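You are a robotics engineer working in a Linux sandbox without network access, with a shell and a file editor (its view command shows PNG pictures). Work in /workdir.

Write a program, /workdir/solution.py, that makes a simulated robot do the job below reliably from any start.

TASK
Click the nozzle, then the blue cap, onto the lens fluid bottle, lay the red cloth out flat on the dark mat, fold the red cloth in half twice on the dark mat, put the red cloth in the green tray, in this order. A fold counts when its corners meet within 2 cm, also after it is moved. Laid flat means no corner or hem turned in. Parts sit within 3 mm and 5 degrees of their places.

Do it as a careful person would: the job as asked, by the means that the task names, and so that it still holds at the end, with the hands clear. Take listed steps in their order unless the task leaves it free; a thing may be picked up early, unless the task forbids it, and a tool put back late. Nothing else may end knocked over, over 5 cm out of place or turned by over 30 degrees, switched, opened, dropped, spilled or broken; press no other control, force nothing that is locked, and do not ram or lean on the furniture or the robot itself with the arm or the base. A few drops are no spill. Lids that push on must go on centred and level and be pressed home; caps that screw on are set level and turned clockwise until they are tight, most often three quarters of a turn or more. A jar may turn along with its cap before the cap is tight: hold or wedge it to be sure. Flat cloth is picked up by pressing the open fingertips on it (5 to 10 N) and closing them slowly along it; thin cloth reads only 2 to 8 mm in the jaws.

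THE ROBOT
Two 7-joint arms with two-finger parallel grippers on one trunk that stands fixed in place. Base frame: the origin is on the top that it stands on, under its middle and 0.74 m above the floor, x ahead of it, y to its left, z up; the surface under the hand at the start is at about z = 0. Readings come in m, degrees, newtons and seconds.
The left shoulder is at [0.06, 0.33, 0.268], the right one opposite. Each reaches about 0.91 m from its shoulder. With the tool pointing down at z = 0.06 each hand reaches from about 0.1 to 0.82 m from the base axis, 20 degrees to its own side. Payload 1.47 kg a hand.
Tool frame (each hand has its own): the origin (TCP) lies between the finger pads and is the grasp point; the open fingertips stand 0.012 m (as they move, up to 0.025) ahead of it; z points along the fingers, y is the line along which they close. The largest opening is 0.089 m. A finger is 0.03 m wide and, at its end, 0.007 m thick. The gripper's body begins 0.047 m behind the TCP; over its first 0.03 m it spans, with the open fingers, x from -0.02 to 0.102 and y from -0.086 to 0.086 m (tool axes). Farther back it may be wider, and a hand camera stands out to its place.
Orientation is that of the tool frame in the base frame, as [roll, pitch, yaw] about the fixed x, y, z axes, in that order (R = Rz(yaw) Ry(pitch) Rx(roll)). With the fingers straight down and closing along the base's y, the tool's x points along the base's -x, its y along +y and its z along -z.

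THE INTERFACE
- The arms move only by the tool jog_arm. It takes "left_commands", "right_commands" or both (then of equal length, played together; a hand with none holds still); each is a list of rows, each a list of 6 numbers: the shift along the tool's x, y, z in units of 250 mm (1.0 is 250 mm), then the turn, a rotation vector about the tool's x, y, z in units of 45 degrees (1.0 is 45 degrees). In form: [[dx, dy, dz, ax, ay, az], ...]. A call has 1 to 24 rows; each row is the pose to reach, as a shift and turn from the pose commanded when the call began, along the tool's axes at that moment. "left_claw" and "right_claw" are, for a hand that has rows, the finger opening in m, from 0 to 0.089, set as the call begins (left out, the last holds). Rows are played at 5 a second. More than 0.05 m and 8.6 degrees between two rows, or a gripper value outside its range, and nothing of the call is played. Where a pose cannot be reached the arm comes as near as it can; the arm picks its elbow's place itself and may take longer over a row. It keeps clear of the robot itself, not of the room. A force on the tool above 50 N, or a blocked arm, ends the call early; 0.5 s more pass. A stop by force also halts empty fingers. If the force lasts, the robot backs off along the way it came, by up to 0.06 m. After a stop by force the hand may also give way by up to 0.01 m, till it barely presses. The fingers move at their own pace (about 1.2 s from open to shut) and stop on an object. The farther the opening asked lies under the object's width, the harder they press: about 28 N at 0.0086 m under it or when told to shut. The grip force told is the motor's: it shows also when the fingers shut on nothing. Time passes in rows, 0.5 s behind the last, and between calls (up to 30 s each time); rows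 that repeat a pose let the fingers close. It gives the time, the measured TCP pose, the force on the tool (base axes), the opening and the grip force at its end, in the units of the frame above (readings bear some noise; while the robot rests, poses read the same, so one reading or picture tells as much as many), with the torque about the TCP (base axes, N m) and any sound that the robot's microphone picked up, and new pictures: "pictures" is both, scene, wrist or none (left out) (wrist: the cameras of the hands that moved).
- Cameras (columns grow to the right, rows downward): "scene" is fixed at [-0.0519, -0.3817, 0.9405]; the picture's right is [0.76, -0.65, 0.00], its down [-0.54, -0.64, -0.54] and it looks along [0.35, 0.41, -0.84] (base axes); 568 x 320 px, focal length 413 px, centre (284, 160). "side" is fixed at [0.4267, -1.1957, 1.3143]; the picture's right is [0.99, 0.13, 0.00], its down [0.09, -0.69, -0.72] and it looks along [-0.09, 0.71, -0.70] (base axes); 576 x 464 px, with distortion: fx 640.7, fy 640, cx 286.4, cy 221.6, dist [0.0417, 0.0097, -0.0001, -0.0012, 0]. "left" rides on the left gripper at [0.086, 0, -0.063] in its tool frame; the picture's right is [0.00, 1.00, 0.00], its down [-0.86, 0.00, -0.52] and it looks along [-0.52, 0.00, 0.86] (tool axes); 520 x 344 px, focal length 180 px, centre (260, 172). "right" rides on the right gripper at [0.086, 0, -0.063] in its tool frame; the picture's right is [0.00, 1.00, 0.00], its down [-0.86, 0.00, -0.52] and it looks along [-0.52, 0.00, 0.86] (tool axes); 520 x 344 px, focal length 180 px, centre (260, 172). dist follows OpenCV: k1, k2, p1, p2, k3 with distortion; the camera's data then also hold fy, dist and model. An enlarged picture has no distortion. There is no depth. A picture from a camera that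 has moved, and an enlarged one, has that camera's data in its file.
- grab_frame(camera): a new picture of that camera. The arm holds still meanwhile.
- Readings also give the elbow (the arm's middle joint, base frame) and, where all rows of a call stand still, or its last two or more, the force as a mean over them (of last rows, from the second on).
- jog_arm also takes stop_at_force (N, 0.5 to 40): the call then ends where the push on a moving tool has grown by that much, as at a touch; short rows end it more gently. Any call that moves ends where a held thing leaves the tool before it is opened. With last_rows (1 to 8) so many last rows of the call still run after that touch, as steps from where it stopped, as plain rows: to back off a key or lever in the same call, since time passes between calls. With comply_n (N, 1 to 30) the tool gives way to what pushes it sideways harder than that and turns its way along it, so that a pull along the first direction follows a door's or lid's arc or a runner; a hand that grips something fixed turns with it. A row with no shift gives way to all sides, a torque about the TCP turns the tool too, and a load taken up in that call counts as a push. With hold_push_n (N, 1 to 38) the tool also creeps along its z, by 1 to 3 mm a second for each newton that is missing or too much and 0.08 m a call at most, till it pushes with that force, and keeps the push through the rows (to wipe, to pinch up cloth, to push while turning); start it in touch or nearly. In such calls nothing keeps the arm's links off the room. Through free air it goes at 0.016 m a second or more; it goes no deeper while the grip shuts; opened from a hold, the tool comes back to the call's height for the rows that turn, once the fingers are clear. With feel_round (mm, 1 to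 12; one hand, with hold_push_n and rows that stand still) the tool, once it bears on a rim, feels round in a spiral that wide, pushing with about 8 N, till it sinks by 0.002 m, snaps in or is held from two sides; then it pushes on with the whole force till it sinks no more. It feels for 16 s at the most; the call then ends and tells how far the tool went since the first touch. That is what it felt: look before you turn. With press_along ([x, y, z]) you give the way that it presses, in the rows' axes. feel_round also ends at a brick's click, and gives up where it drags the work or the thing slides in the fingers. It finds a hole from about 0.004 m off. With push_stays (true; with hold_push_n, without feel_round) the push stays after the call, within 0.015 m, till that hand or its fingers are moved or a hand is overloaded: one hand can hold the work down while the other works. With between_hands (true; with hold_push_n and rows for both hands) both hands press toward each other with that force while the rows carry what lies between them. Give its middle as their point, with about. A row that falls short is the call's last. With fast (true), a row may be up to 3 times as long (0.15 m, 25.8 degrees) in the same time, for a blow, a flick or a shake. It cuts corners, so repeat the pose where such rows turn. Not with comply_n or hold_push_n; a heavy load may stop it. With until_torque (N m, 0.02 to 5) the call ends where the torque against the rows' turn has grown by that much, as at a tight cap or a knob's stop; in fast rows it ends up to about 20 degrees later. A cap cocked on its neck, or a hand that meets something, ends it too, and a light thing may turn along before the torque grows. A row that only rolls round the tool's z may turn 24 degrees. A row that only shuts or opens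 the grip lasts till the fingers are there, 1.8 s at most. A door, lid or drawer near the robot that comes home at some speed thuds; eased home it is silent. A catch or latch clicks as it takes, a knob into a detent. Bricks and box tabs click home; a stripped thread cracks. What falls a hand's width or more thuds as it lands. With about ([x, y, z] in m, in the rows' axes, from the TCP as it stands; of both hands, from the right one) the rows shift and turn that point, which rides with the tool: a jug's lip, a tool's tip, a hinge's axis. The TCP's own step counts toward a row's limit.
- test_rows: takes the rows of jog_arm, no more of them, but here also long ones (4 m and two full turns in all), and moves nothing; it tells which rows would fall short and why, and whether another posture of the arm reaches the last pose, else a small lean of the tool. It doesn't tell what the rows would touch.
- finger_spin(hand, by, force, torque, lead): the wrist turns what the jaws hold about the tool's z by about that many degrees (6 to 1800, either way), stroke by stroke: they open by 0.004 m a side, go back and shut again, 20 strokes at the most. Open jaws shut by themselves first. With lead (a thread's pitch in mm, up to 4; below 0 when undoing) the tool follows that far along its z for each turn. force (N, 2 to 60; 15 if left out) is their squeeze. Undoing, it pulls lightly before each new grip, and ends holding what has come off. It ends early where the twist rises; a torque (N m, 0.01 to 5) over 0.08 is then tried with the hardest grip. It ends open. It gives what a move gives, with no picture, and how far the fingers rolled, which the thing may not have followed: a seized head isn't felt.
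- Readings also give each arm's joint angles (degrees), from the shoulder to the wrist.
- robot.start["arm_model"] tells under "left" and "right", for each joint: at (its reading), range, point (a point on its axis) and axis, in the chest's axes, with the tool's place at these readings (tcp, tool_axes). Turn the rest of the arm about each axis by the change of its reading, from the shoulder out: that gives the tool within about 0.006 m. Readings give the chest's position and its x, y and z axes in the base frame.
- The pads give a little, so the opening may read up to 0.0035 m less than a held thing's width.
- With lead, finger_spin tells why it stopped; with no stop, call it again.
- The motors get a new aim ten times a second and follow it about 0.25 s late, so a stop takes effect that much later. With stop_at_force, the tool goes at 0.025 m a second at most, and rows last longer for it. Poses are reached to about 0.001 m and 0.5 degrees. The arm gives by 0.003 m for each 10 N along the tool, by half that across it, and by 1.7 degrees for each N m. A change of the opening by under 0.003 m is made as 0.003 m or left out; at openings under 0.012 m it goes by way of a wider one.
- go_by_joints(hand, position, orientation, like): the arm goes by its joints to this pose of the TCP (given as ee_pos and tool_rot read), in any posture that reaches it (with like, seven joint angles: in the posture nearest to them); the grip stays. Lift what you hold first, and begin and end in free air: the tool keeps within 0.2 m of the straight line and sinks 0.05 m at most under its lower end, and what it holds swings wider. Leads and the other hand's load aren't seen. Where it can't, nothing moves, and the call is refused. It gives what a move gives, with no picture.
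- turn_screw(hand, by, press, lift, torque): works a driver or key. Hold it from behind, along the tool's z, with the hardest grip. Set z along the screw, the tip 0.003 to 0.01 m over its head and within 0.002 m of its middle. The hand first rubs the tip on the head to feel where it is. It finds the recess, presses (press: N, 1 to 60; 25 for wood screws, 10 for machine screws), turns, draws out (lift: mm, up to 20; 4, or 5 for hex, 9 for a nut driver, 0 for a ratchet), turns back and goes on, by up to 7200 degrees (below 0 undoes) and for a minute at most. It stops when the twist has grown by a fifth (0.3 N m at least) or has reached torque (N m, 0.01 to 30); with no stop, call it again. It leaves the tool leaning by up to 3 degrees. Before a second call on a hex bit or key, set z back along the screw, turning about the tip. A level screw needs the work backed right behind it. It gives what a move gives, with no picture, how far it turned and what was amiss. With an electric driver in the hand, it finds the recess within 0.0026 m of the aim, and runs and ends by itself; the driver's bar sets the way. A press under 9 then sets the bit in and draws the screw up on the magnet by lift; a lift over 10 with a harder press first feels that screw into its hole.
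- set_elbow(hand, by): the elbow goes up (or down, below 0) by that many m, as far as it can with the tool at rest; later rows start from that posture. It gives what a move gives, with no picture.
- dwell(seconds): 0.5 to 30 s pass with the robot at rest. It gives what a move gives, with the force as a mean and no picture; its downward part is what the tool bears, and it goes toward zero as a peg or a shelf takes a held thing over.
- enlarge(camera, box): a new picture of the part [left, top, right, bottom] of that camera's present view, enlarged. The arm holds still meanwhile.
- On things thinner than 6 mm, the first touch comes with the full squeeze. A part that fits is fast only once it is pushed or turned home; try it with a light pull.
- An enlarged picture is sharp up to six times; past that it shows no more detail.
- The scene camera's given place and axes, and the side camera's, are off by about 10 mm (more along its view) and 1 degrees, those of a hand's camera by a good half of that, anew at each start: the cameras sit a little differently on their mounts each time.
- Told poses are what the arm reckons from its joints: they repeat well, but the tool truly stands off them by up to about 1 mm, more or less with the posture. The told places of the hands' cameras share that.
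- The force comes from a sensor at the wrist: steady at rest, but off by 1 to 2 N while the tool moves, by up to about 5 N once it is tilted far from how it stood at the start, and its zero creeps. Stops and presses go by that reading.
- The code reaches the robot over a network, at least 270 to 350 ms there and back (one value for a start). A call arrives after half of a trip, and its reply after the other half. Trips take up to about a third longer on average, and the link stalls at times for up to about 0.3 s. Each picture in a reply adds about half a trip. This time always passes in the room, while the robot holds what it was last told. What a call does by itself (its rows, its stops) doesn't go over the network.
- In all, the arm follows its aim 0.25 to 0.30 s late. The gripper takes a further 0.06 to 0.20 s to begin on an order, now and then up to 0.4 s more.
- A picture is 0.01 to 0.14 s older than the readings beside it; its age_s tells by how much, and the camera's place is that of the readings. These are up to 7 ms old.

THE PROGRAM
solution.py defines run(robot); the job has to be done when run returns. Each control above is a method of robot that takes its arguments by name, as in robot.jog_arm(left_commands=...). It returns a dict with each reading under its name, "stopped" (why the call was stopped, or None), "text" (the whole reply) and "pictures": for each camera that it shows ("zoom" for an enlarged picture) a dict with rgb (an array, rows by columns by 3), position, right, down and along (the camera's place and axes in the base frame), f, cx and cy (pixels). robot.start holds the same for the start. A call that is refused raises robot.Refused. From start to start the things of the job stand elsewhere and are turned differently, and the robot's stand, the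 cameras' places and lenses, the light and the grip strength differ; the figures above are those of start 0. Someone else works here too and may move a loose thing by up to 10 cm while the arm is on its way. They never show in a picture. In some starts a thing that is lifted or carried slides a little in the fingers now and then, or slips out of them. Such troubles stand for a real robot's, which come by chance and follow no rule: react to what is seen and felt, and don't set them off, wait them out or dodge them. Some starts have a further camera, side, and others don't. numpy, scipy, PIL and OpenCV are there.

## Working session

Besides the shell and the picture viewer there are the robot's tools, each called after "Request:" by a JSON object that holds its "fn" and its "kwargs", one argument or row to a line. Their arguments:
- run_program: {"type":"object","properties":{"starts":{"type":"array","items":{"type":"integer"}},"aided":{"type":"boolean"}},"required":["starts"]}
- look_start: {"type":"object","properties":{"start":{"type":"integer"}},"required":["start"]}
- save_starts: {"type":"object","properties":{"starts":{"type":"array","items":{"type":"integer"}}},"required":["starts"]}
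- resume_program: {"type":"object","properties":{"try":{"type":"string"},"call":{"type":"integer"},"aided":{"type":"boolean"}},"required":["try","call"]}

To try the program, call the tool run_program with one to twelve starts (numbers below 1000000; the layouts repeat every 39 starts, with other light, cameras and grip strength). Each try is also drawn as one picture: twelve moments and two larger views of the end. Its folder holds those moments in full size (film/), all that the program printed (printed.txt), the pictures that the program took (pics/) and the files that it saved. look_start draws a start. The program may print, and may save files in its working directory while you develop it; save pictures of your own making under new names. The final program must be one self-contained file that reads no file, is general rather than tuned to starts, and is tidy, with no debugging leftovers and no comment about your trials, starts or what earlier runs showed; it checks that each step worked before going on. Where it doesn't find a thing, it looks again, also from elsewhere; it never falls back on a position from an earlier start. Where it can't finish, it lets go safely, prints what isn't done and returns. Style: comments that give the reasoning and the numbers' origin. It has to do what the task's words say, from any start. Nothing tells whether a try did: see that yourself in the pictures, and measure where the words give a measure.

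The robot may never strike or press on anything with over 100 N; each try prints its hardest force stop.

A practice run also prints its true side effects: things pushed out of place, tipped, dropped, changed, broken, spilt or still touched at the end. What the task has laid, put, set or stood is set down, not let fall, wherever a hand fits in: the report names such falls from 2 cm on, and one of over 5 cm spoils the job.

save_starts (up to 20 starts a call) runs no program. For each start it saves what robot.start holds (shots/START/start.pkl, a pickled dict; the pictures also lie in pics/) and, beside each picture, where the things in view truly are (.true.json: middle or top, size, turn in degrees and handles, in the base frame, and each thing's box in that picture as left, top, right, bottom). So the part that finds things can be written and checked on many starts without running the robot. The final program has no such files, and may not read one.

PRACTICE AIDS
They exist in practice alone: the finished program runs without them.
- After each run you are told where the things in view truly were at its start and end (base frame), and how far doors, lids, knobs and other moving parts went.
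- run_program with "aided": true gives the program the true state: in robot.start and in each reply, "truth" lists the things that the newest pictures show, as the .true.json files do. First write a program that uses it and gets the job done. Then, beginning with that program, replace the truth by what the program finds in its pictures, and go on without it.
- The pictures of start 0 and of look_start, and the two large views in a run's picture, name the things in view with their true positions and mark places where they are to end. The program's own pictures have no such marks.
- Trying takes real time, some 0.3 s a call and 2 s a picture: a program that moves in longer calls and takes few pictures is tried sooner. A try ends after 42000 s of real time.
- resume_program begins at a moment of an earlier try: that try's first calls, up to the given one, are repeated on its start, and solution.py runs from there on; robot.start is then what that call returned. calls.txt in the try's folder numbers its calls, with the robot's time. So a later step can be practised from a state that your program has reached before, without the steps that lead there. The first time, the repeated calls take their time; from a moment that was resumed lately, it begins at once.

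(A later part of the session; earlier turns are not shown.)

View /workdir/views/s.png

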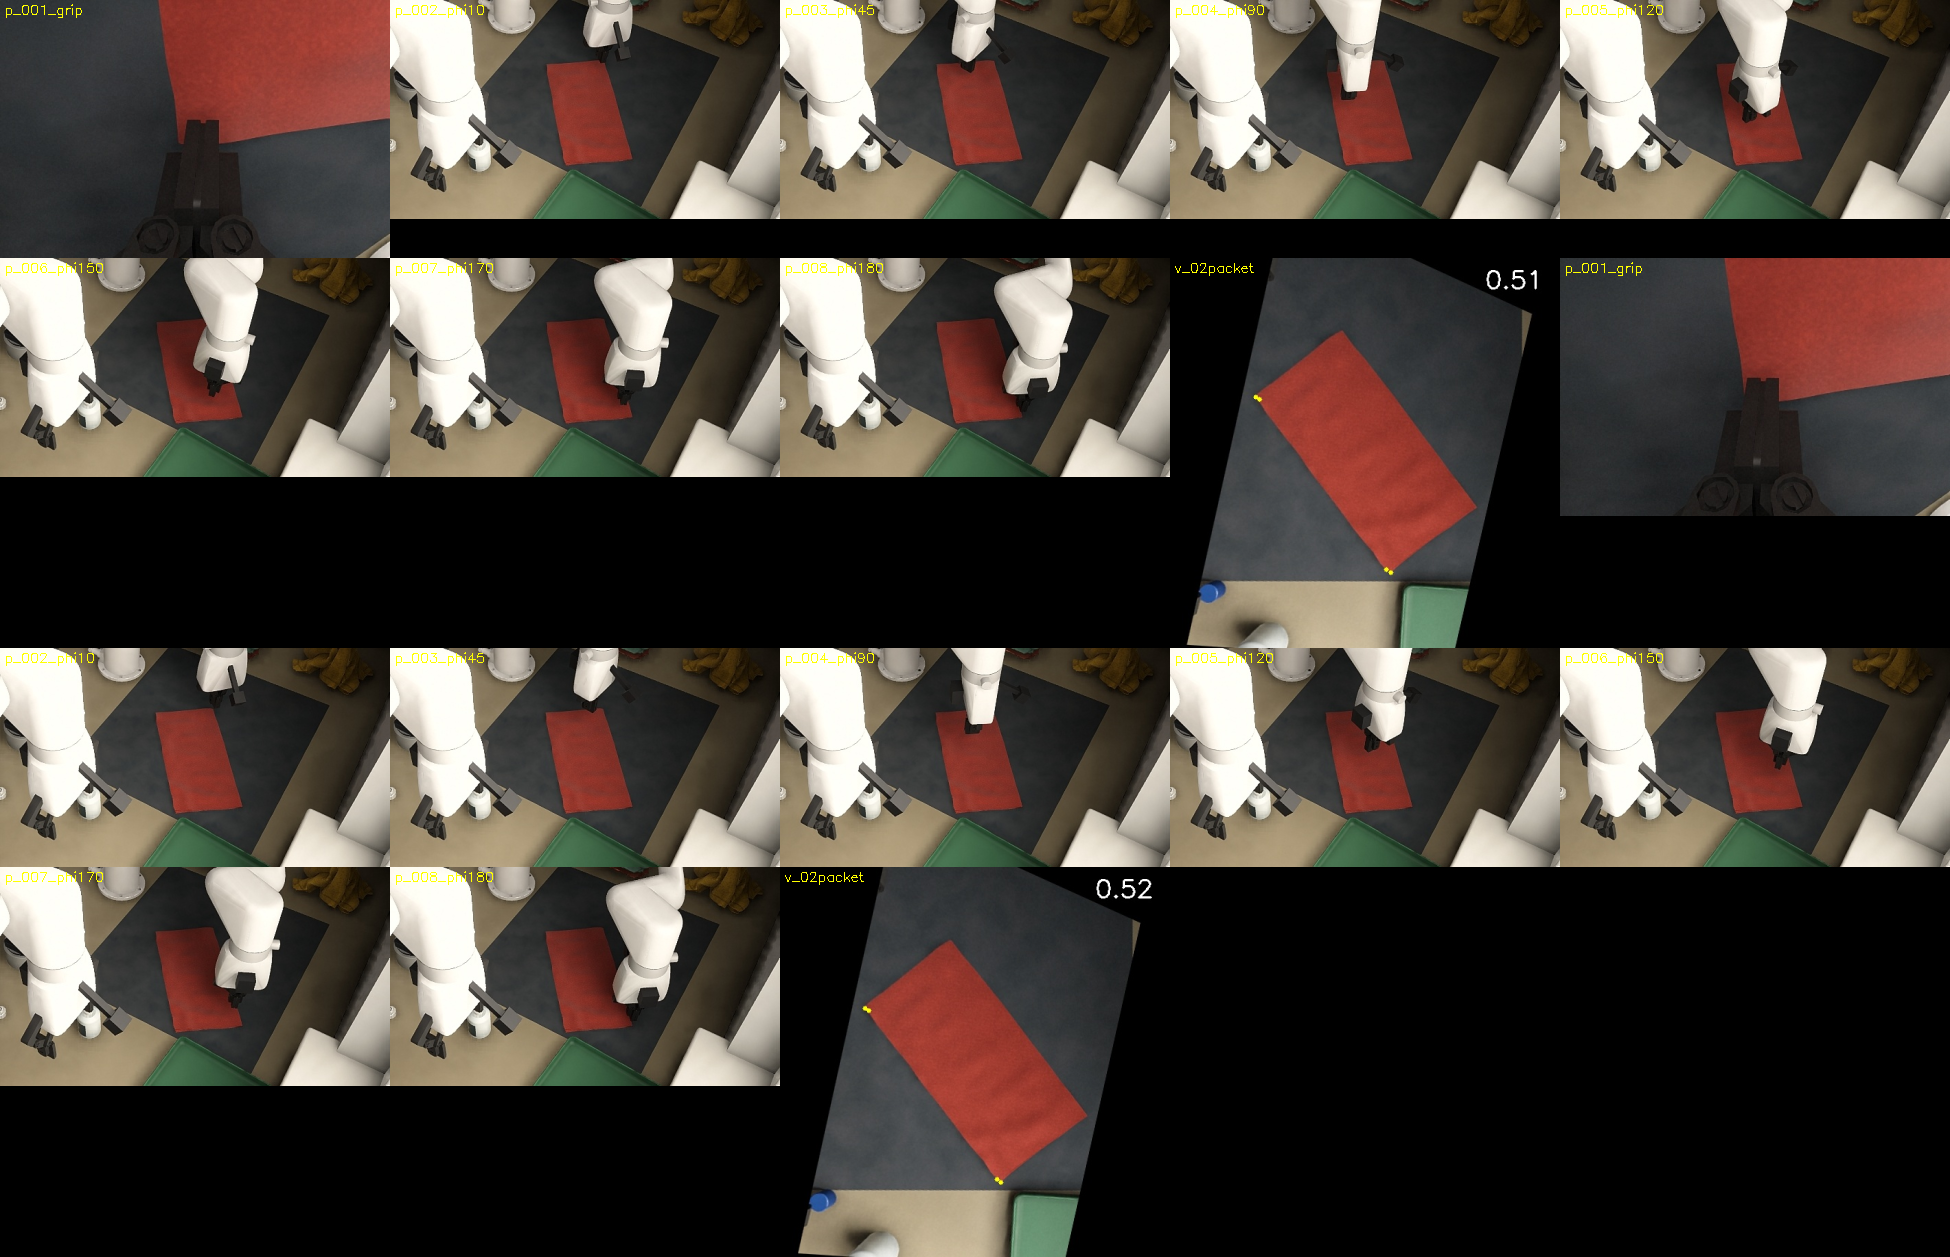

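```bash
cd /workdir && cat dev/r24.py dev/res2.py dev/r23.py && wc -l dev/*.py && cat build.sh
```

```text
BARE=()
def experiment(fo,closed,s):
    b=fo.bench; shape=fo.view(tag='strip'); hem,M=fo.strip_line(shape,closed); u=unit(M-hem); e=left_of(u); hand='left'
    C=shape.C[:,:2]-M; ORDER[0]=sorted(range(4),key=lambda k:(C[k]@e>0,shape.C[k,2])); ORDER[1]=2
    A=np.array([*M,0]); sgn=1
    def wh(tag):
        b.note(b.robot.grab_frame(camera='scene')); C=np.array(b.robot.truth['red cloth']['own_corners'])[ORDER[0]]; P=(C-A)*1000
        LOG('WH',tag,'e',(P[:,:2]@e).round().astype(int).tolist(),'u',(P[:,:2]@u).round().astype(int).tolist(),'z',P[:,2].round().astype(int).tolist(),'spread',round(1000*spread_of(C)))
    wh('start'); R=0.148-s['inset']; op=0.03; depth=s['depth']
    pose=astride(hand,M+e*R+u*(op/2-depth),azimuth(e)-180,-u*10); shut=pose.but(xy=pose.xy-u*(op-0.0055)/2)
    fo.hover({hand:pose}); fo.set_on({hand:pose},op,0.018); b.stay([hand],2,hold_push_n=4)
    for share in (0.5,1.0): b.move({hand:pose.toward(shut,share).but(z=b.aim[hand].z)},rest=1,hold_push_n=4,claw=op-share*(op-0.0055))
    fo.shut([hand]); peek(fo,'grip',hand); y0=pose.yaw
    def at(phi,r,h): return Pose(M+heading(azimuth(e)+phi)*r,FINGERTIP+h,y0+phi)
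    prev=0
    for phi,r,h in s['path']:
        steps=[at(*(np.array(last)+(np.array((phi,r,h))-last)*t)) for t in np.linspace(0,1,int(abs(phi-last[0])/10)+2)[1:]] if prev else [at(phi,r,h)]
        b.move({hand:steps},speed=0.08,rest=1); last=(phi,r,h); prev=1; wh('phi%d'%phi); fixed(fo,'phi%d'%phi,A-np.array([*u*0.07,0]),zoom=2.2)
    b.stay([hand],2,claw=0.022); a=b.aim[hand]; b.move({hand:[a.but(xy=a.xy+u*0.03,z=a.z+0.004),a.but(xy=a.xy+u*0.03,z=0.2)]},speed=0.08); wh('released')
    fo.room.things['cloth']=M-u*0.07-e*0.07; shape=fo.view(tag='packet'); result(fo,shape,'packet')
import glob,os,re
def resume(robot):
    run='/workdir/runs/'+RESUME; log=open(run+'/log.txt').read()
    b=Bench(Spy(robot)); r=b.room
    l=[l for l in log.split('\n') if l.startswith('CALIB')][-1]; b.mounts=eval(l[l.index('{'):],{'array':np.array}); mid=np.array(re.findall(r'\[([^\]]*)\]',l)[0].split(),float); r.mat=Rectangle(mid,0,(.45,.5))
    l=[l for l in log.split('\n') if l.startswith('TRAY')][0]; r.tray=Rectangle(np.array(re.findall(r'\[([^\]]*)\]',l)[0].split(),float),float(l.split(']')[1].split()[0]),(.222,.222))
    b.note(b.robot.grab_frame(camera='scene')); T=b.robot.truth; s=int(run.split('start')[-1])%39
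    for f in glob.glob(f'/workdir/shots/{s}/pics/*.true.json'):
        for q in json.load(open(f))['things']: T.setdefault(q['name'],q)
    r.things['bottle']=np.array(T['lens fluid bottle']['centre'][:2]); r.things['cloth']=np.array(T['red cloth']['centre'][:2])
    b.parking['left']=Pose((0.26,max(0.48,mid[1]+0.36)),0.28,10); V.seed=0
    f=[l for l in log.split('\n') if l.startswith('FOLD1')]
    return b,heading(float(f[0].split()[1])-90)
def pop():
    L=[l for l in open('/workdir/queue.txt') if l.strip()]; open('/workdir/queue.txt','w').writelines(L[1:]); return eval('dict(%s)'%L[0]),L[0].strip()
def run(robot):
    b,closed=resume(robot); spec,text=pop(); LOG('SPEC',text); print(text); fo=Folder(b)
    try: experiment(fo,closed,spec)
    except Exception: LOG("EXC", traceback.format_exc()); print("BUG")
    finish(b)
RESUME='051_start10'
def shot(w,tag,hand,pts=None):
    b=w.bench; pic=b.picture(hand); z=pic if pts is None else b.close_up(hand,pic,pts,0); PEEK[0]+=1; cv2.imwrite(f'p_{PEEK[0]:03d}_{tag}.jpg',z.rgb[:,:,::-1])
    DATA.append(dict(tag='shot_'+tag,n=PEEK[0],pic=z.data,mount=b.mounts[hand],truth=b.robot.truth.get('red cloth'),aim={k:(p.p,p.yaw,p.lean) for k,p in b.aim.items()}))
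def fixed(w,tag,P,cam='scene',zoom=3):
    b=w.bench
    if cam not in b.robot.start['pictures'] and cam!='scene': return
    pic=snap(b,cam,P,zoom); PEEK[0]+=1; cv2.imwrite(f'p_{PEEK[0]:03d}_{tag}.jpg',pic['rgb'][:,:,::-1])
def where(w,tag,A,way):
    b=w.bench; b.note(b.robot.grab_frame(camera='scene')); C=np.array(b.robot.truth['red cloth']['own_corners'])[ORDER[0]]; P=(C-A)*1000
    LOG('WH',tag,'w',(P[:,:2]@way).round().astype(int).tolist(),'n',(P[:,:2]@-left_of(way)).round().astype(int).tolist(),'z',P[:,2].round().astype(int).tolist(),'spread',round(1000*spread_of(C)))
def box_at(p,r): return p+np.array(list(itertools.product((-r,r),repeat=3)))
def experiment(fo,closed,s):
    b=fo.bench; shape=fo.view(tag='strip'); hem,edge=fo.strip_line(shape,closed); across=unit(edge-hem)
    C=shape.C[:,:2]-edge; e=-left_of(across); ORDER[0]=sorted(range(4),key=lambda k:(C[k]@e<0,(shape.C[k,2] if C[k]@e<0 else -shape.C[k,2]))); ORDER[1]=2
    H={'right':astride('right',edge-across*(s['ov']-0.015),azimuth(across))}
    fo.hover(H); fo.set_on(H,RIDGE); fo.raise_ridge(H,7,3); fo.shut(H)
    ridge=s.get('ridge',100); w=heading(ridge); top=Pose((0.40,b.room.mat.middle[1]-0.12),0.37,ridge); A=top.p-(0,0,FINGERTIP)
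    b.move({'right':[b.aim['right'].but(z=0.25,lean=(0,0)),top]},speed=0.12,rest=3); where(fo,'cone',A,w)
    E=A-(0,0,0.133); beta=s.get('beta',80)
    wait=Pose(E[:2]+w*0.16,E[2]+0.03,ridge,-w*beta)
    b.go('left',Pose(wait.xy+w*0.08,0.28,ridge)); b.move({'left':wait},rest=1); LOG('MARGIN',b.room.margin(b.aim))
    shot(fo,'above','right',box_at(E,0.06)); shot(fo,'front','left',box_at(E+(0,0,0.02),0.09)); fixed(fo,'scene',E)
    if s.get('side'):
        for d in (-80,80):
            b.move({'right':top.but(yaw=ridge+d)},rest=3); shot(fo,'side','left',box_at(E+(0,0,0.02),0.09))
        b.move({'right':top},rest=3)
    catch=Pose(E[:2]+w*(0.007+s['du']),E[2]+s['dz'],ridge,-w*beta)
    b.move({'left':catch},speed=0.1,rest=1); shot(fo,'at','right',box_at(E,0.06))
    b.stay(['left'],claw=0.0); b.stay(['left'],2); LOG('CAUGHT',b.opening('left'),b.opening('right'),b.room.margin(b.aim)); where(fo,'caught',A,w); shot(fo,'caught','right',box_at(E,0.06))
    rel=catch.p-A; r0=np.array([rel[:2]@w,rel[2]]); steps=[]
    for t in np.linspace(0,1,7)[1:]:
        a=np.radians(90*t); q=np.array([r0[0]*np.cos(a)-r0[1]*np.sin(a),r0[0]*np.sin(a)+r0[1]*np.cos(a)]); z=A[2]-0.10*t
        steps.append({'right':tipped(top,w*s['leanH']*t,z),'left':Pose(A[:2]+w*q[0],z+q[1],ridge,-w*beta*(1-t))})
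    LOG('MARGINS',[round(1000*b.room.margin(st)) for st in steps])
    b.move({h:[st[h] for st in steps] for h in HANDS},speed=0.1,turn=30,rest=4); A=A-(0,0,0.10)
    where(fo,'level',A,w); fixed(fo,'scene',A+(0,0.06,-0.07)); shot(fo,'level','left',box_at(A+(*w*0.1,-0.08),0.07))
    end=np.array([0.47,b.room.mat.middle[1]-0.05]); fo.trail=[]
    fo.lay_fold(steps[-1],ridge,end,0.012,s.get('tilt',35))
    shape=fo.view(tag='packet'); result(fo,shape,'packet')
    37 dev/aid.py
    13 dev/aid2.py
    33 dev/aid3.py
   347 dev/assemble.py
   344 dev/assemble_v4.py
   147 dev/bench.py
   126 dev/bench_v4.py
   207 dev/cloth.py
   176 dev/cloth_v2.py
   184 dev/cloth_v3.py
   179 dev/cloth_v4.py
   208 dev/cloth_v5.py
   213 dev/cloth_v6.py
   152 dev/clothsee.py
    40 dev/devtools.py
    23 dev/e1.py
    24 dev/e2.py
    24 dev/e3.py
    18 dev/e4.py
   388 dev/flatten.py
   284 dev/flatten_v2.py
   302 dev/flatten_v4.py
   319 dev/flatten_v5.py
   363 dev/flatten_v6.py
   370 dev/flatten_v7.py
   281 dev/fold.py
    86 dev/fold2x.py
   281 dev/fold_v10.py
   173 dev/fold_v2.py
   193 dev/fold_v3.py
   247 dev/fold_v4.py
   256 dev/fold_v5.py
   251 dev/fold_v6.py
   247 dev/fold_v7.py
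   265 dev/fold_v8.py
   248 dev/fold_v9.py
    55 dev/hooks.py
    92 dev/lib0.py
    60 dev/main.py
   233 dev/motion.py
   215 dev/motion_v4.py
   410 dev/old_cloth.py
    34 dev/r10.py
    17 dev/r11.py
    46 dev/r12.py
     9 dev/r13.py
    26 dev/r14.py
    57 dev/r15.py
    48 dev/r16.py
    34 dev/r17.py
    37 dev/r18.py
    42 dev/r19.py
    52 dev/r20.py
    78 dev/r21.py
     2 dev/r22.py
    40 dev/r23.py
    20 dev/r24.py
     3 dev/r6.py
     9 dev/r7.py
    27 dev/r8.py
    43 dev/r9.py
    21 dev/res.py
    20 dev/res2.py
    77 dev/space.py
    75 dev/space_v4.py
   137 dev/things.py
   226 dev/vision.py
    37 dev/x1.py
    18 dev/x2.py
    34 dev/x3.py
    56 dev/x4.py
   133 dev/x5.py
   110 dev/x6.py
    69 dev/x7.py
    34 dev/xbase.py
  9785 total
#!/bin/sh
# ./build.sh rNN  -> dev build;  ./build.sh clean -> final build
cd /workdir; f=""; for p in motion vision space clothsee things bench assemble cloth flatten fold main; do f="$f dev/$p.py"; done
if [ "$1" = clean ]; then cat $f | grep -v '#DEV' | sed -e 's/view(tag=[^)]*)/view()/' -e 's/def view(self, tag="")/def view(self)/' > solution.py; python3 tools/names.py solution.py all
else for p in devtools aid3 hooks "$@"; do f="$f dev/$p.py"; done; cat $f > solution.py; python3 tools/names.py solution.py; fi
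python3 -m py_compile solution.py
```

```bash
cd /workdir && cat dev/fold.py dev/cloth.py
```

```text
class Folder(ClothWork):
    """Folds the flat cloth twice and takes it to the tray.

    Each fold pinches the middle line at both ends and lifts it: the halves then hang face to face,
    corner on corner, and are drawn down onto the mat together.
    """

    def __init__(self, bench):
        super().__init__(bench)
        self.folded = []    # the ends of the closed edge, while the cloth lies as a strip

    def fold_path(self, poses, ridge, end, thickness, tilt):
        """Two-hand poses that lift a pinched ridge, turn it to an azimuth and lay it down at `end`.

        Where the layers bend out of the jaws, the upper ones take the shorter way and so stick out
        behind. The fingers are therefore tipped back at the end, which lessens that bend.
        """
        way, turn, middle = heading(ridge - 90), wrap(ridge - bearing(poses)), midpoint(poses)
        hang = [carried(poses, middle + (end - way * 0.235 - middle) * t, 0.20, turn * t) for t in np.linspace(0, 1, 4)]
        # The fingertips' distance before the ridge's last place, their height and their share of the tilt.
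        lay = ((0.235, 0.165, 0), (0.225, 0.135, 0), (0.16, 0.115, 0), (0.065, thickness + 0.03, 1), (0.022, thickness + 0.003, 1))
        lay = [{hand: tipped(pose, -way * tilt * share, height) for hand, pose in carried(poses, end - way * before, 0, turn).items()}
               for before, height, share in lay]
        # Going on a little with the jaws ajar, the rear finger brushes the ridge down.
        return hang, lay, {hand: pose.but(xy=pose.xy + way * 0.033, z=pose.z + 0.004) for hand, pose in lay[-1].items()}

    def lay_fold(self, poses, ridge, end, thickness, tilt):
        bench, way = self.bench, heading(ridge - 90)
        hang, lay, brush = self.fold_path(poses, ridge, end, thickness, tilt)
        self.carry(hang + lay[:1], speed=0.1, turn=25, rest=3)
        offsets(self, "hung", way)  #DEV
        self.carry(lay[1:], speed=0.12, turn=30, rest=1)
        offsets(self, "laid", way)  #DEV
        bench.stay(HANDS, 2, claw=0.022)
        bench.move(by_hand([brush, carried(brush, midpoint(brush), 0.09)]), speed=0.08)
        bench.move(above(carried(hang[-1], midpoint(brush) - way * 0.04, CLEAR)))
        offsets(self, "released", way)  #DEV
        self.room.things["cloth"] = end - way * SIDE / 4
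        return way

    def strip_places(self):
        """Ridge azimuths and places for the first fold that keep the strip on the mat and free, best first."""
        mat, places = self.room.mat, []
        # The strip is left aslant, so that for the second fold the hands stand side by side.
        for ridge in (105, 115, 125, 133):
            for middle in mat.middle + np.mgrid[-0.04:0.09:0.02, -0.09:0.08:0.02].reshape(2, -1).T:
                strip = Rectangle(middle, ridge, (SIDE, SIDE / 2))
                rim = np.linspace(strip.corners(), np.roll(strip.corners(), 1, axis=0), 6)
                if mat.outside(rim).max() < -0.015 and self.room.tray.outside(rim).min() > 0.025 \
                        and strip.outside(self.room.things["bottle"]) > 0.06:
                    places.append((dist(middle, (0.41, 0.14)) + abs(ridge - 125) / 300, ridge, middle))
        return [(ridge, middle + heading(ridge - 90) * SIDE / 4) for _, ridge, middle in sorted(places, key=lambda p: p[0])]

    def plan_strip(self, shape, tilt):
        """Grips, ridge azimuth and place for the first fold, or None."""
        grips = []
        for side in range(4):
            start, end = shape.lane(side, 0.5)
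            across = unit(end - start)
            first, last = shape.span(start, end)
            ends = [start + across * run for run in (last - 0.015, first + 0.015)]
            for flips in ((0, 180), (180, 180), (0, 0), (180, 0)):
                poses = {hand: astride(hand, xy, azimuth(across) + flip) for hand, xy, flip in zip(HANDS, ends, flips)}
                if abs(wrap(azimuth(across) - 115)) < 70 and self.grip_room(poses) > 0.002:
                    grips.append(poses)
        for ridge, end in self.strip_places():
            for poses in sorted(grips, key=lambda poses: abs(wrap(bearing(poses) - ridge))):
                hang, lay, brush = self.fold_path(poses, ridge, end, 0.006, tilt)
                if all(self.path_room([step]) > 0.001 for step in (brush, lay[0], lay[2], hang[0])):
                    return poses, ridge, end
        return None

    def fold_once(self, shape):
        """Fold the flat cloth to a strip; returns the direction of its closed edge, or None."""
        for tilt in (35, 20, 0):
            plan = self.plan_strip(shape, tilt)
            if plan is not None:
                break
        else:
            return None
        poses, ridge, end = plan
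        LOG("FOLD1", ridge, end, round(bearing(poses)), "tilt", tilt); sort_corners(self, shape, poses)  #DEV
        mark(self, [p.xy for p in poses.values()], "fold1")  #DEV
        self.hover(poses)
        self.set_on(poses, RIDGE)
        self.raise_ridge(poses, 7, 3)
        self.shut(HANDS)
        if not self.ridges():
            return None
        self.carry([carried(poses, midpoint(poses), 0.10)], speed=0.1, rest=1)
        offsets(self, "tent", heading(bearing(poses) - 90))  #DEV
        return self.lay_fold(carried(poses, midpoint(poses), 0.10, wider=0.003), ridge, end, 0.006, tilt)

    def raise_ridge(self, poses, push, steps):
        """Hands that stand on the cloth press and close on it. One that gets nothing tries again, more firmly."""
        bench = self.bench
        for more in (0, 5, 10):
            if more:
                bench.shift(poses, up=0.015)
                self.set_on(poses, RIDGE + 0.002)
            bench.stay(poses, 3, hold_push_n=push + more)
            self.draw_in(poses, push + more, steps)
            bench.stay(poses, claw=0.0)
            LOG("RAISE", more, [(h, bench.opening(h)) for h in poses])  #DEV
            poses = {hand: pose for hand, pose in poses.items() if hand not in self.holding(poses)}
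            if not poses:
                break

    def ridges(self):
        """Whether both hands hold a ridge, with no cloth wedged flat across their jaws; if not, they let go."""
        if all(0.0008 <= self.bench.opening(hand) < 0.006 for hand in HANDS):
            return True
        self.unpinch(HANDS, over=0.006, opening=0.045)
        return False

    def plan_packet(self, poses, tilt):
        """Ridge azimuth and place for the second fold, so that the packet faces a free way to the tray."""
        mat, tray, options = self.room.mat, self.room.tray, []
        for ridge in range(-10, 50, 5):
            way = heading(ridge - 90)
            for middle in mat.middle + np.mgrid[-0.10:0.14:0.03, -0.15:0.12:0.03].reshape(2, -1).T:
                packet = Rectangle(middle, ridge, (SIDE / 2, SIDE / 2))
                end, course = middle + way * SIDE / 4, azimuth(tray.middle - middle)
                route = np.linspace(middle - way * 0.12, tray.middle, 12)
                if mat.outside(packet.corners()).max() > -0.015 or tray.outside(end) < 0.09 or mat.outside(route[0]) > 0:
                    continue
                near = np.linalg.norm(route - self.room.things["bottle"], axis=1).min()
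                cost = abs(wrap(course - azimuth(way))) + 0.5 * abs(wrap(course - tray.yaw, 90)) \
                    + 40 * dist(middle, tray.middle) + 2000 * max(0, 0.14 - near) + 1.3 * max(0, 25 - ridge)
                options.append((cost, ridge, end))
        for cost, ridge, end in sorted(options, key=lambda option: option[0]):
            hang, lay, brush = self.fold_path(poses, ridge, end, 0.012, tilt)
            if all(self.path_room([step]) > 0.002 for step in [brush] + lay[::-1] + hang):
                LOG("PACKET cost %.0f" % cost, ridge, end, "turn %.0f" % wrap(azimuth(tray.middle - end) - ridge + 90), "tilt", tilt)  #DEV
                return ridge, end, 0.012, tilt
        return None

    def strip_line(self, shape, closed, share=0.5):
        """The middles of the strip's open and closed edge."""
        start, end = shape.lane(self.closed_side(shape, closed), share)
        return [start + unit(end - start) * run for run in shape.span(start, end)]

    def strip_grips(self, shape, closed, overlap):
        """(room, grips) across the strip's middle: the left hand at its closed edge, the right at its open one."""
        hem, edge = self.strip_line(shape, closed)
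        across, options = unit(edge - hem), []
        for lean, flip in np.ndindex(6, 2):
            # The hands stand only 0.14 m apart, so the left one leans away.
            poses = {"left": astride("left", edge - across * 0.015, azimuth(across), -across * (2 + 4 * lean)),
                     "right": astride("right", hem + across * (overlap - 0.015), azimuth(across) + 180 * flip)}
            room = self.grip_room(poses)
            options.append((min(room, 0.008) - lean / 1000 + flip / 2000, room, poses))
        return max(options, key=lambda option: option[0])[1:]

    def bare_hem(self, shape, closed):
        """Pinch the upper layer alone and draw it back from the open edge, so that the lower hem lies bare."""
        hem, edge = self.strip_line(shape, closed)
        across = unit(edge - hem)
        inset, back = V.now["bare"][:2]
        pose = max((astride("right", hem + across * inset, azimuth(across) + flip) for flip in (180, 0)),
                   key=lambda pose: min(self.grip_room({"right": pose}), 0.005))
        mark(self, [pose.xy], "bare")  #DEV
        self.hover({"right": pose})
        self.nip({"right": pose}, RIDGE, 6, 0)
        self.bench.shift(["right"], across * back, speed=0.04, rest=1)
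        peek(self, "back")  #DEV
        self.unpinch(["right"], over=0.006, opening=RIDGE + 0.002)

    def fold_again(self, shape, closed):
        """Fold the strip to a packet; returns the direction of the new closed edge, or None."""
        room, poses = self.strip_grips(shape, closed, V.now["bare"][2])
        plan = next(filter(None, (self.plan_packet(poses, tilt) for tilt in (40, 25, 15, 0))), None)
        LOG("FOLD2", "room %.3f" % room, "lean", [p.lean.round() for p in poses.values()], "ridge %.0f" % bearing(poses)); sort_corners(self, shape, poses)  #DEV
        if room < -0.003 or plan is None:
            return None
        mark(self, [p.xy for p in poses.values()], "fold2")  #DEV
        self.hover(poses)
        self.set_on(poses, RIDGE)
        peek(self, "set")  #DEV
        self.raise_ridge(poses, 7, 3)
        offsets(self, "drawn", heading(bearing(poses) - 90))  #DEV
        self.shut(HANDS)
        if not self.ridges():
            return None
        self.carry([carried(poses, midpoint(poses), 0.085)], speed=0.08, rest=1)
        offsets(self, "tent", heading(bearing(poses) - 90)); peek(self, "tent")  #DEV
        return self.lay_fold(poses, *plan)

    def fold_twice(self, shape):
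        """Fold the flat cloth to a neat packet; returns its shape and the direction of its closed edge, or None."""
        self.folded = []
        closed = self.fold_once(shape)
        if closed is None:
            return None
        V.turn("bare", BARE)  #DEV
        for count in range(4):
            shape = self.view(tag="strip")
            side = self.closed_side(shape, closed)
            self.folded = list(np.roll(shape.corners, -side, axis=0)[:2])
            result(self, shape, "strip" if count == 0 else "bared")  #DEV
            if not (shape.is_doubled() if count else shape.is_strip()):
                return None
            if count == 0 and V.now["bare"][1]:
                sort_corners(self, shape, self.strip_grips(shape, closed, 0.004)[1])  #DEV
                self.bare_hem(shape, closed)
                continue
            front = self.fold_again(shape, closed)
            if front is not None:
                shape, self.folded = self.view(tag="packet"), []
                result(self, shape, "packet")  #DEV
                return (shape, front) if shape.is_packet() else None
        return None

    @staticmethod
    def closed_side(shape, front):
        return max(range(4), key=lambda side: unit(np.diff(shape.lane(side, 0.5), axis=0)[0]) @ front)

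    def tray_path(self, grip, front, length, tilt):
        """Poses that draw a packet, held at its front and so long behind the grip, low over the tray's rim."""
        tray, way = self.room.tray, unit(self.room.tray.middle - grip.xy)
        turn, path = wrap(azimuth(way) - azimuth(front)), []
        for xy in np.linspace(grip.xy, tray.middle + way * (length / 2 - 0.018), 16)[1:]:
            # Lower than 0.08 m the packet snags on the rim and takes the light tray along.
            run, coming = dist(xy, grip.xy), (xy - tray.middle) @ way < 0
            z = min(0.05 + run * 0.6, np.interp(tray.outside(xy), (-0.1, -0.04), (0.05, 0.10)) if coming else 0.05)
            pose = Pose(xy, z, grip.yaw + turn * (1 - np.exp(-run / 0.1)))
            path.append(self.room.off_wall("right", tipped(pose, -way * tilt * min(run / 0.15, 1), z - FINGERTIP)))
        return path[:-1] + [path[-1].but(z=path[-1].z - 0.005)], way

    def to_tray(self, shape, front, depth=0.02):
        """Take the packet by the middle of its closed edge and draw it into the tray; returns that way, or None."""
        bench, hand = self.bench, "right"
        back, edge = shape.lane(self.closed_side(shape, front), 0.5)
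        front = unit(edge - back)
        first, last = shape.span(back, edge)
        opening, options = 0.03, []
        for turn, tilt in itertools.product((90, -90), (35, 20, 0)):
            # One finger stands off the cloth and scoops the edge up against the other, which stays where it is.
            pose = astride(hand, back + front * (last - depth + opening / 2), azimuth(front) + turn, -front * 10)
            shut = pose.but(xy=pose.xy - front * (opening - 0.0055) / 2)
            path, way = self.tray_path(shut, front, (shut.xy - back) @ front - first, tilt)
            room = min(self.room.margin({hand: step}) for step in [pose] + path)
            options.append((min(room, 0.003) + room / 100 + tilt / 20000, room, pose, shut, path, way, tilt))
        _, room, pose, shut, path, way, tilt = max(options, key=lambda option: option[0])
        mark(self, [pose.xy], "carry"); LOG("CARRY room %.3f" % room, "tilt", tilt, "lean", path[-1].lean)  #DEV
        if room < -0.005:
            return None
        offsets(self, "c0", front)  #DEV
        self.hover({hand: pose})
        self.set_on({hand: pose}, opening, 0.018)
        bench.stay([hand], 2, hold_push_n=4)
        for share in (0.5, 1.0):
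            bench.move({hand: pose.toward(shut, share).but(z=bench.aim[hand].z)},
                       rest=1, hold_push_n=4, claw=opening - share * (opening - 0.0055))
        if not self.shut([hand]):
            self.unpinch([hand])
            return None
        offsets(self, "c1", front)  #DEV
        self.carry([{hand: step} for step in path], speed=0.06, rest=1)
        offsets(self, "c2", way)  #DEV
        bench.stay([hand], 2, claw=0.022)
        clear = path[-1].but(xy=path[-1].xy + way * 0.02, z=path[-1].z + 0.002)
        bench.move({hand: [self.room.off_wall(hand, step) for step in (clear, clear.but(z=CLEAR, lean=(0, 0)))]}, speed=0.1)
        offsets(self, "c3", way)  #DEV
        self.room.things["cloth"] = path[-1].xy - way * 0.06
        return way

    def stow(self, shape, front):
        """Put the packet in the tray. True if it lies there, still neat."""
        self.bench.find_tray()
        for depth in (0.02, 0.026, 0.032):
            way = self.to_tray(shape, front, depth)
            shape = self.view(tag="tray" if way is not None else "packet")
            if way is not None:
                result(self, shape, "tray")  #DEV
                return shape.is_packet() and self.room.tray.outside(shape.line).max() < 0.005
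            if not shape.is_packet():
                break
        return False

# The cloth bends in lengths of about 15 mm. Fingers set this far apart raise a sharp ridge even when
# they stand 7 mm off; from 50 mm a piece may wedge flat across the jaws, and at 34 mm none rises.
RIDGE = 0.043


def midpoint(poses):
    return (poses["left"].xy + poses["right"].xy) / 2


def bearing(poses):
    """Azimuth of the line from the right hand to the left."""
    return azimuth(poses["left"].xy - poses["right"].xy)


def width(poses):
    return dist(poses["left"].xy, poses["right"].xy)


def carried(poses, middle, z, turn=0.0, wider=0.0):
    """Two hands moved as one body: turned about their middle, which goes to a new place."""
    spin = np.array([heading(turn), left_of(heading(turn))]).T
    offsets = {hand: spin @ (pose.xy - midpoint(poses)) for hand, pose in poses.items()}
    return {hand: Pose(middle + offsets[hand] + unit(offsets[hand]) * wider / 2, z, pose.yaw + turn, spin @ pose.lean)
            for hand, pose in poses.items()}


def tipped(pose, lean, height):
    """The hand leant further about its fingertips, which go to this height."""
    leant = pose.but(lean=pose.lean + lean)
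    p = np.array([*(pose.p + FINGERTIP * pose.R[:, 2])[:2], height]) - FINGERTIP * leant.R[:, 2]
    return leant.but(xy=p, z=p[2])


def upright(poses):
    return {hand: pose.but(lean=(0, 0)) for hand, pose in poses.items()}


def eased(poses):
    """The poses, leant as far as the arms need to reach them and to keep clear of each other."""
    poses = {hand: within_reach(hand, pose) for hand, pose in poses.items()}
    if len(poses) < 2:
        return poses
    # It is the wrist of the arm that is stretched out the more that can keep back.
    hand = "right" if arm_radius("right", poses["right"].xy) > arm_radius("left", poses["left"].xy) - 0.15 else "left"
    pose, other = poses[hand], body(OTHER[hand], poses[OTHER[hand]])
    way = heading(arm_azimuth(hand, pose.xy) + (25 if hand == "right" else -10))
    for lean in range(0, 25, 3):
        leant = tipped(pose, way * lean, pose.z + FINGERTIP * pose.R[2, 2])
        if gap(other, body(hand, leant)) > (0.008 if hand == "right" else 0.025):
            break
    return {**poses, hand: leant}


def above(poses):
    """Where hands come to their grips and leave them: high over them, and close hands 6 cm farther apart."""
    if len(poses) == 2:
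        return eased(carried(poses, midpoint(poses), CLEAR, wider=np.clip(0.27 - width(poses), 0, 0.06)))
    return {hand: within_reach(hand, pose.but(z=CLEAR)) for hand, pose in poses.items()}


def by_hand(steps):
    """A list of steps, each with a pose for every hand at work, as a list of poses for each hand."""
    steps = [eased(step) for step in steps]
    return {hand: [step[hand] for step in steps] for hand in steps[0]}


def strain(poses):
    """A small cost for leaning and for wrists far from the middle of their range, in m of room."""
    return sum(np.linalg.norm(pose.lean) / 5000 + abs(pose.yaw - arm_azimuth(hand, pose.xy)) / 100000
               for hand, pose in poses.items())


class ClothWork:
    """What all work on the cloth needs: seeing it, pinching it and letting it go."""

    def __init__(self, bench):
        self.bench, self.room = bench, bench.room
        self.trail = []

    def view(self, tag=""):
        """The cloth's shape, from above and enlarged."""
        bench, mat = self.bench, self.room.mat
        around = self.room.things["cloth"]
        for turn in (20, -25, 70, 0):
            hand = "right" if around[1] < mat.middle[1] - 0.24 else "left"
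            yaw = arm_azimuth(hand, around) + (turn if hand == "left" else -turn)
            picture = bench.look(hand, around, 0.42, yaw)
            shape = find_cloth(picture, mat, around, 0.4, 0.002)
            if shape is None:
                around = mat.middle if hand == "right" else mat.middle - (0.1, 0.45)
                continue
            around = self.room.things["cloth"] = shape.middle
            if shape.whole:
                break
        if shape is None:
            raise Failed("the red cloth is nowhere in sight")
        picture = bench.close_up(hand, picture, at_height(shape.line, 0.002))
        shape = find_cloth(picture, mat, shape.middle, 0.26) or shape
        label(self, shape, picture, hand, tag)  #DEV
        return shape

    def hover(self, poses):
        """Bring the hands over their grips, first the one with the freer way; a hand with none waits aside."""
        bench, over = self.bench, above(poses)

        def room(hand):
            return gap(body(hand, over[hand]), body(OTHER[hand], bench.aim[OTHER[hand]]))

        for hand in HANDS:
            if hand not in poses or (len(poses) == 2 and max(map(room, HANDS)) < 0.08):
                bench.park(hand)
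        if not all(bench.go(hand, over[hand]) for hand in sorted(over, key=room, reverse=True)):
            raise Setback("a hand could not get over the cloth")

    def set_on(self, poses, opening, thickness=0.012):
        """Set the fingertips, opened so far, on the cloth."""
        low = {hand: pose.but(z=0.05) for hand, pose in poses.items()}
        self.bench.move(low, claw=opening, rest=1)
        if self.shortfall(low) > 0.008:
            self.withdraw(poses)
            raise Setback("a hand could not get down to the cloth")
        for hand, pose in poses.items():
            self.bench.touch(hand, pose, thickness)
        self.trail = [{hand: self.bench.aim[hand].but(z=0.05) for hand in HANDS}]

    def shortfall(self, poses):
        return max(dist(self.bench.aim[hand].p, pose.p) for hand, pose in poses.items())

    def carry(self, steps, **options):
        """Take the held cloth through these steps. If the arms can't, it goes back the way it came and is let go."""
        self.bench.move(by_hand(steps), **options)
        off = [self.shortfall(eased(step)) for step in steps]
        if off[-1] < 0.012:
            self.trail += steps
            return
        back = [{hand: step[hand] for hand in steps[0]} for step in self.trail + steps[:int(np.argmin(off))]][::-1]
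        self.bench.move(by_hand(back), speed=0.12)
        self.unpinch(list(steps[0]))
        raise Setback("the arms could not go all the way with the cloth")

    def nip(self, poses, opening, push, rows):
        """Set the open fingertips on the cloth, press for so many rows, and shut them; returns the hands that hold it."""
        self.set_on(poses, opening)
        if rows:
            self.bench.stay(poses, rows, hold_push_n=push)
        self.bench.stay(poses, 2, hold_push_n=push, claw=0.0055)
        return self.shut(poses)

    def pinch(self, poses):
        """Pinch up the top layer of cloth under each hand; returns the hands that hold it.

        Shut before the push has built up, the fingers take only the top layer. A hand that gets
        nothing tries once more: wider, firmer and a little farther in.
        """
        held = self.nip(poses, 0.045, 6, 0)
        empty = {hand: pose.but(xy=pose.xy + 0.007 * unit(self.room.things["cloth"] - pose.xy))
                 for hand, pose in poses.items() if hand not in held}
        if empty:
            self.nip(empty, 0.06, 9, 2)
        return self.holding(poses)

    def draw_in(self, poses, push, steps=3, start=RIDGE, stop=0.0055):
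        """Close the fingers in steps along the cloth, under a push that has built up before."""
        for opening in np.linspace(start, stop, steps + 1)[1:]:
            self.bench.move({hand: pose.but(z=self.bench.aim[hand].z) for hand, pose in poses.items()},
                            rest=1, hold_push_n=push, claw=opening)

    def shut(self, hands):
        self.bench.stay(hands, claw=0.0)
        self.bench.shift(hands, up=0.02, speed=0.1, rest=1)
        LOG("PINCH", [(h, self.bench.opening(h), self.bench.reading[h + "_grasp_force"]) for h in hands])  #DEV
        return self.holding(hands)

    def holding(self, hands):
        # One layer of cloth reads about 1 mm in the jaws.
        return [hand for hand in hands if self.bench.opening(hand) > 0.0006]

    def unpinch(self, hands, way=(0.0, 0.0), over=0.004, opening=0.055):
        """Open under a light push, the rear finger standing still: that draws the ridge out flat again."""
        bench, goals = self.bench, {}
        bench.move({hand: bench.aim[hand].but(z=FINGERTIP + over) for hand in hands}, speed=0.1)
        bench.stay(hands, 2, hold_push_n=5)
        for hand in hands:
            pose = bench.aim[hand]
            jaws = heading(pose.yaw + 90)
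            goals[hand] = pose.but(xy=pose.xy + jaws * 0.45 * opening * np.clip(1.6 * jaws @ way, -1, 1))
        bench.move(goals, speed=0.03, rest=2, claw=opening, hold_push_n=5)
        self.withdraw(hands)

    def withdraw(self, hands):
        self.bench.shift(hands, up=0.04, speed=0.1)
        self.bench.move(above({hand: self.bench.aim[hand] for hand in hands}), claw=OPEN)

    def grip_room(self, poses):
        """The least room that the hands have at these grips and on their way down to them."""
        room = self.room.margin(poses)
        return min(room, self.room.margin(above(poses)) + 0.005) if room > -0.01 else room

    def path_room(self, steps):
        """The least room that the hands, and the cloth that hangs between them, have along a path."""
        room = []
        for step in steps:
            line = np.linspace(step["left"].xy, step["right"].xy, 12)
            near = np.linalg.norm(line - self.room.things["bottle"], axis=1).min()
            room += [self.room.margin(eased(step)), near - 0.05 if step["left"].z < 0.35 else 1]
        return min(room)
```

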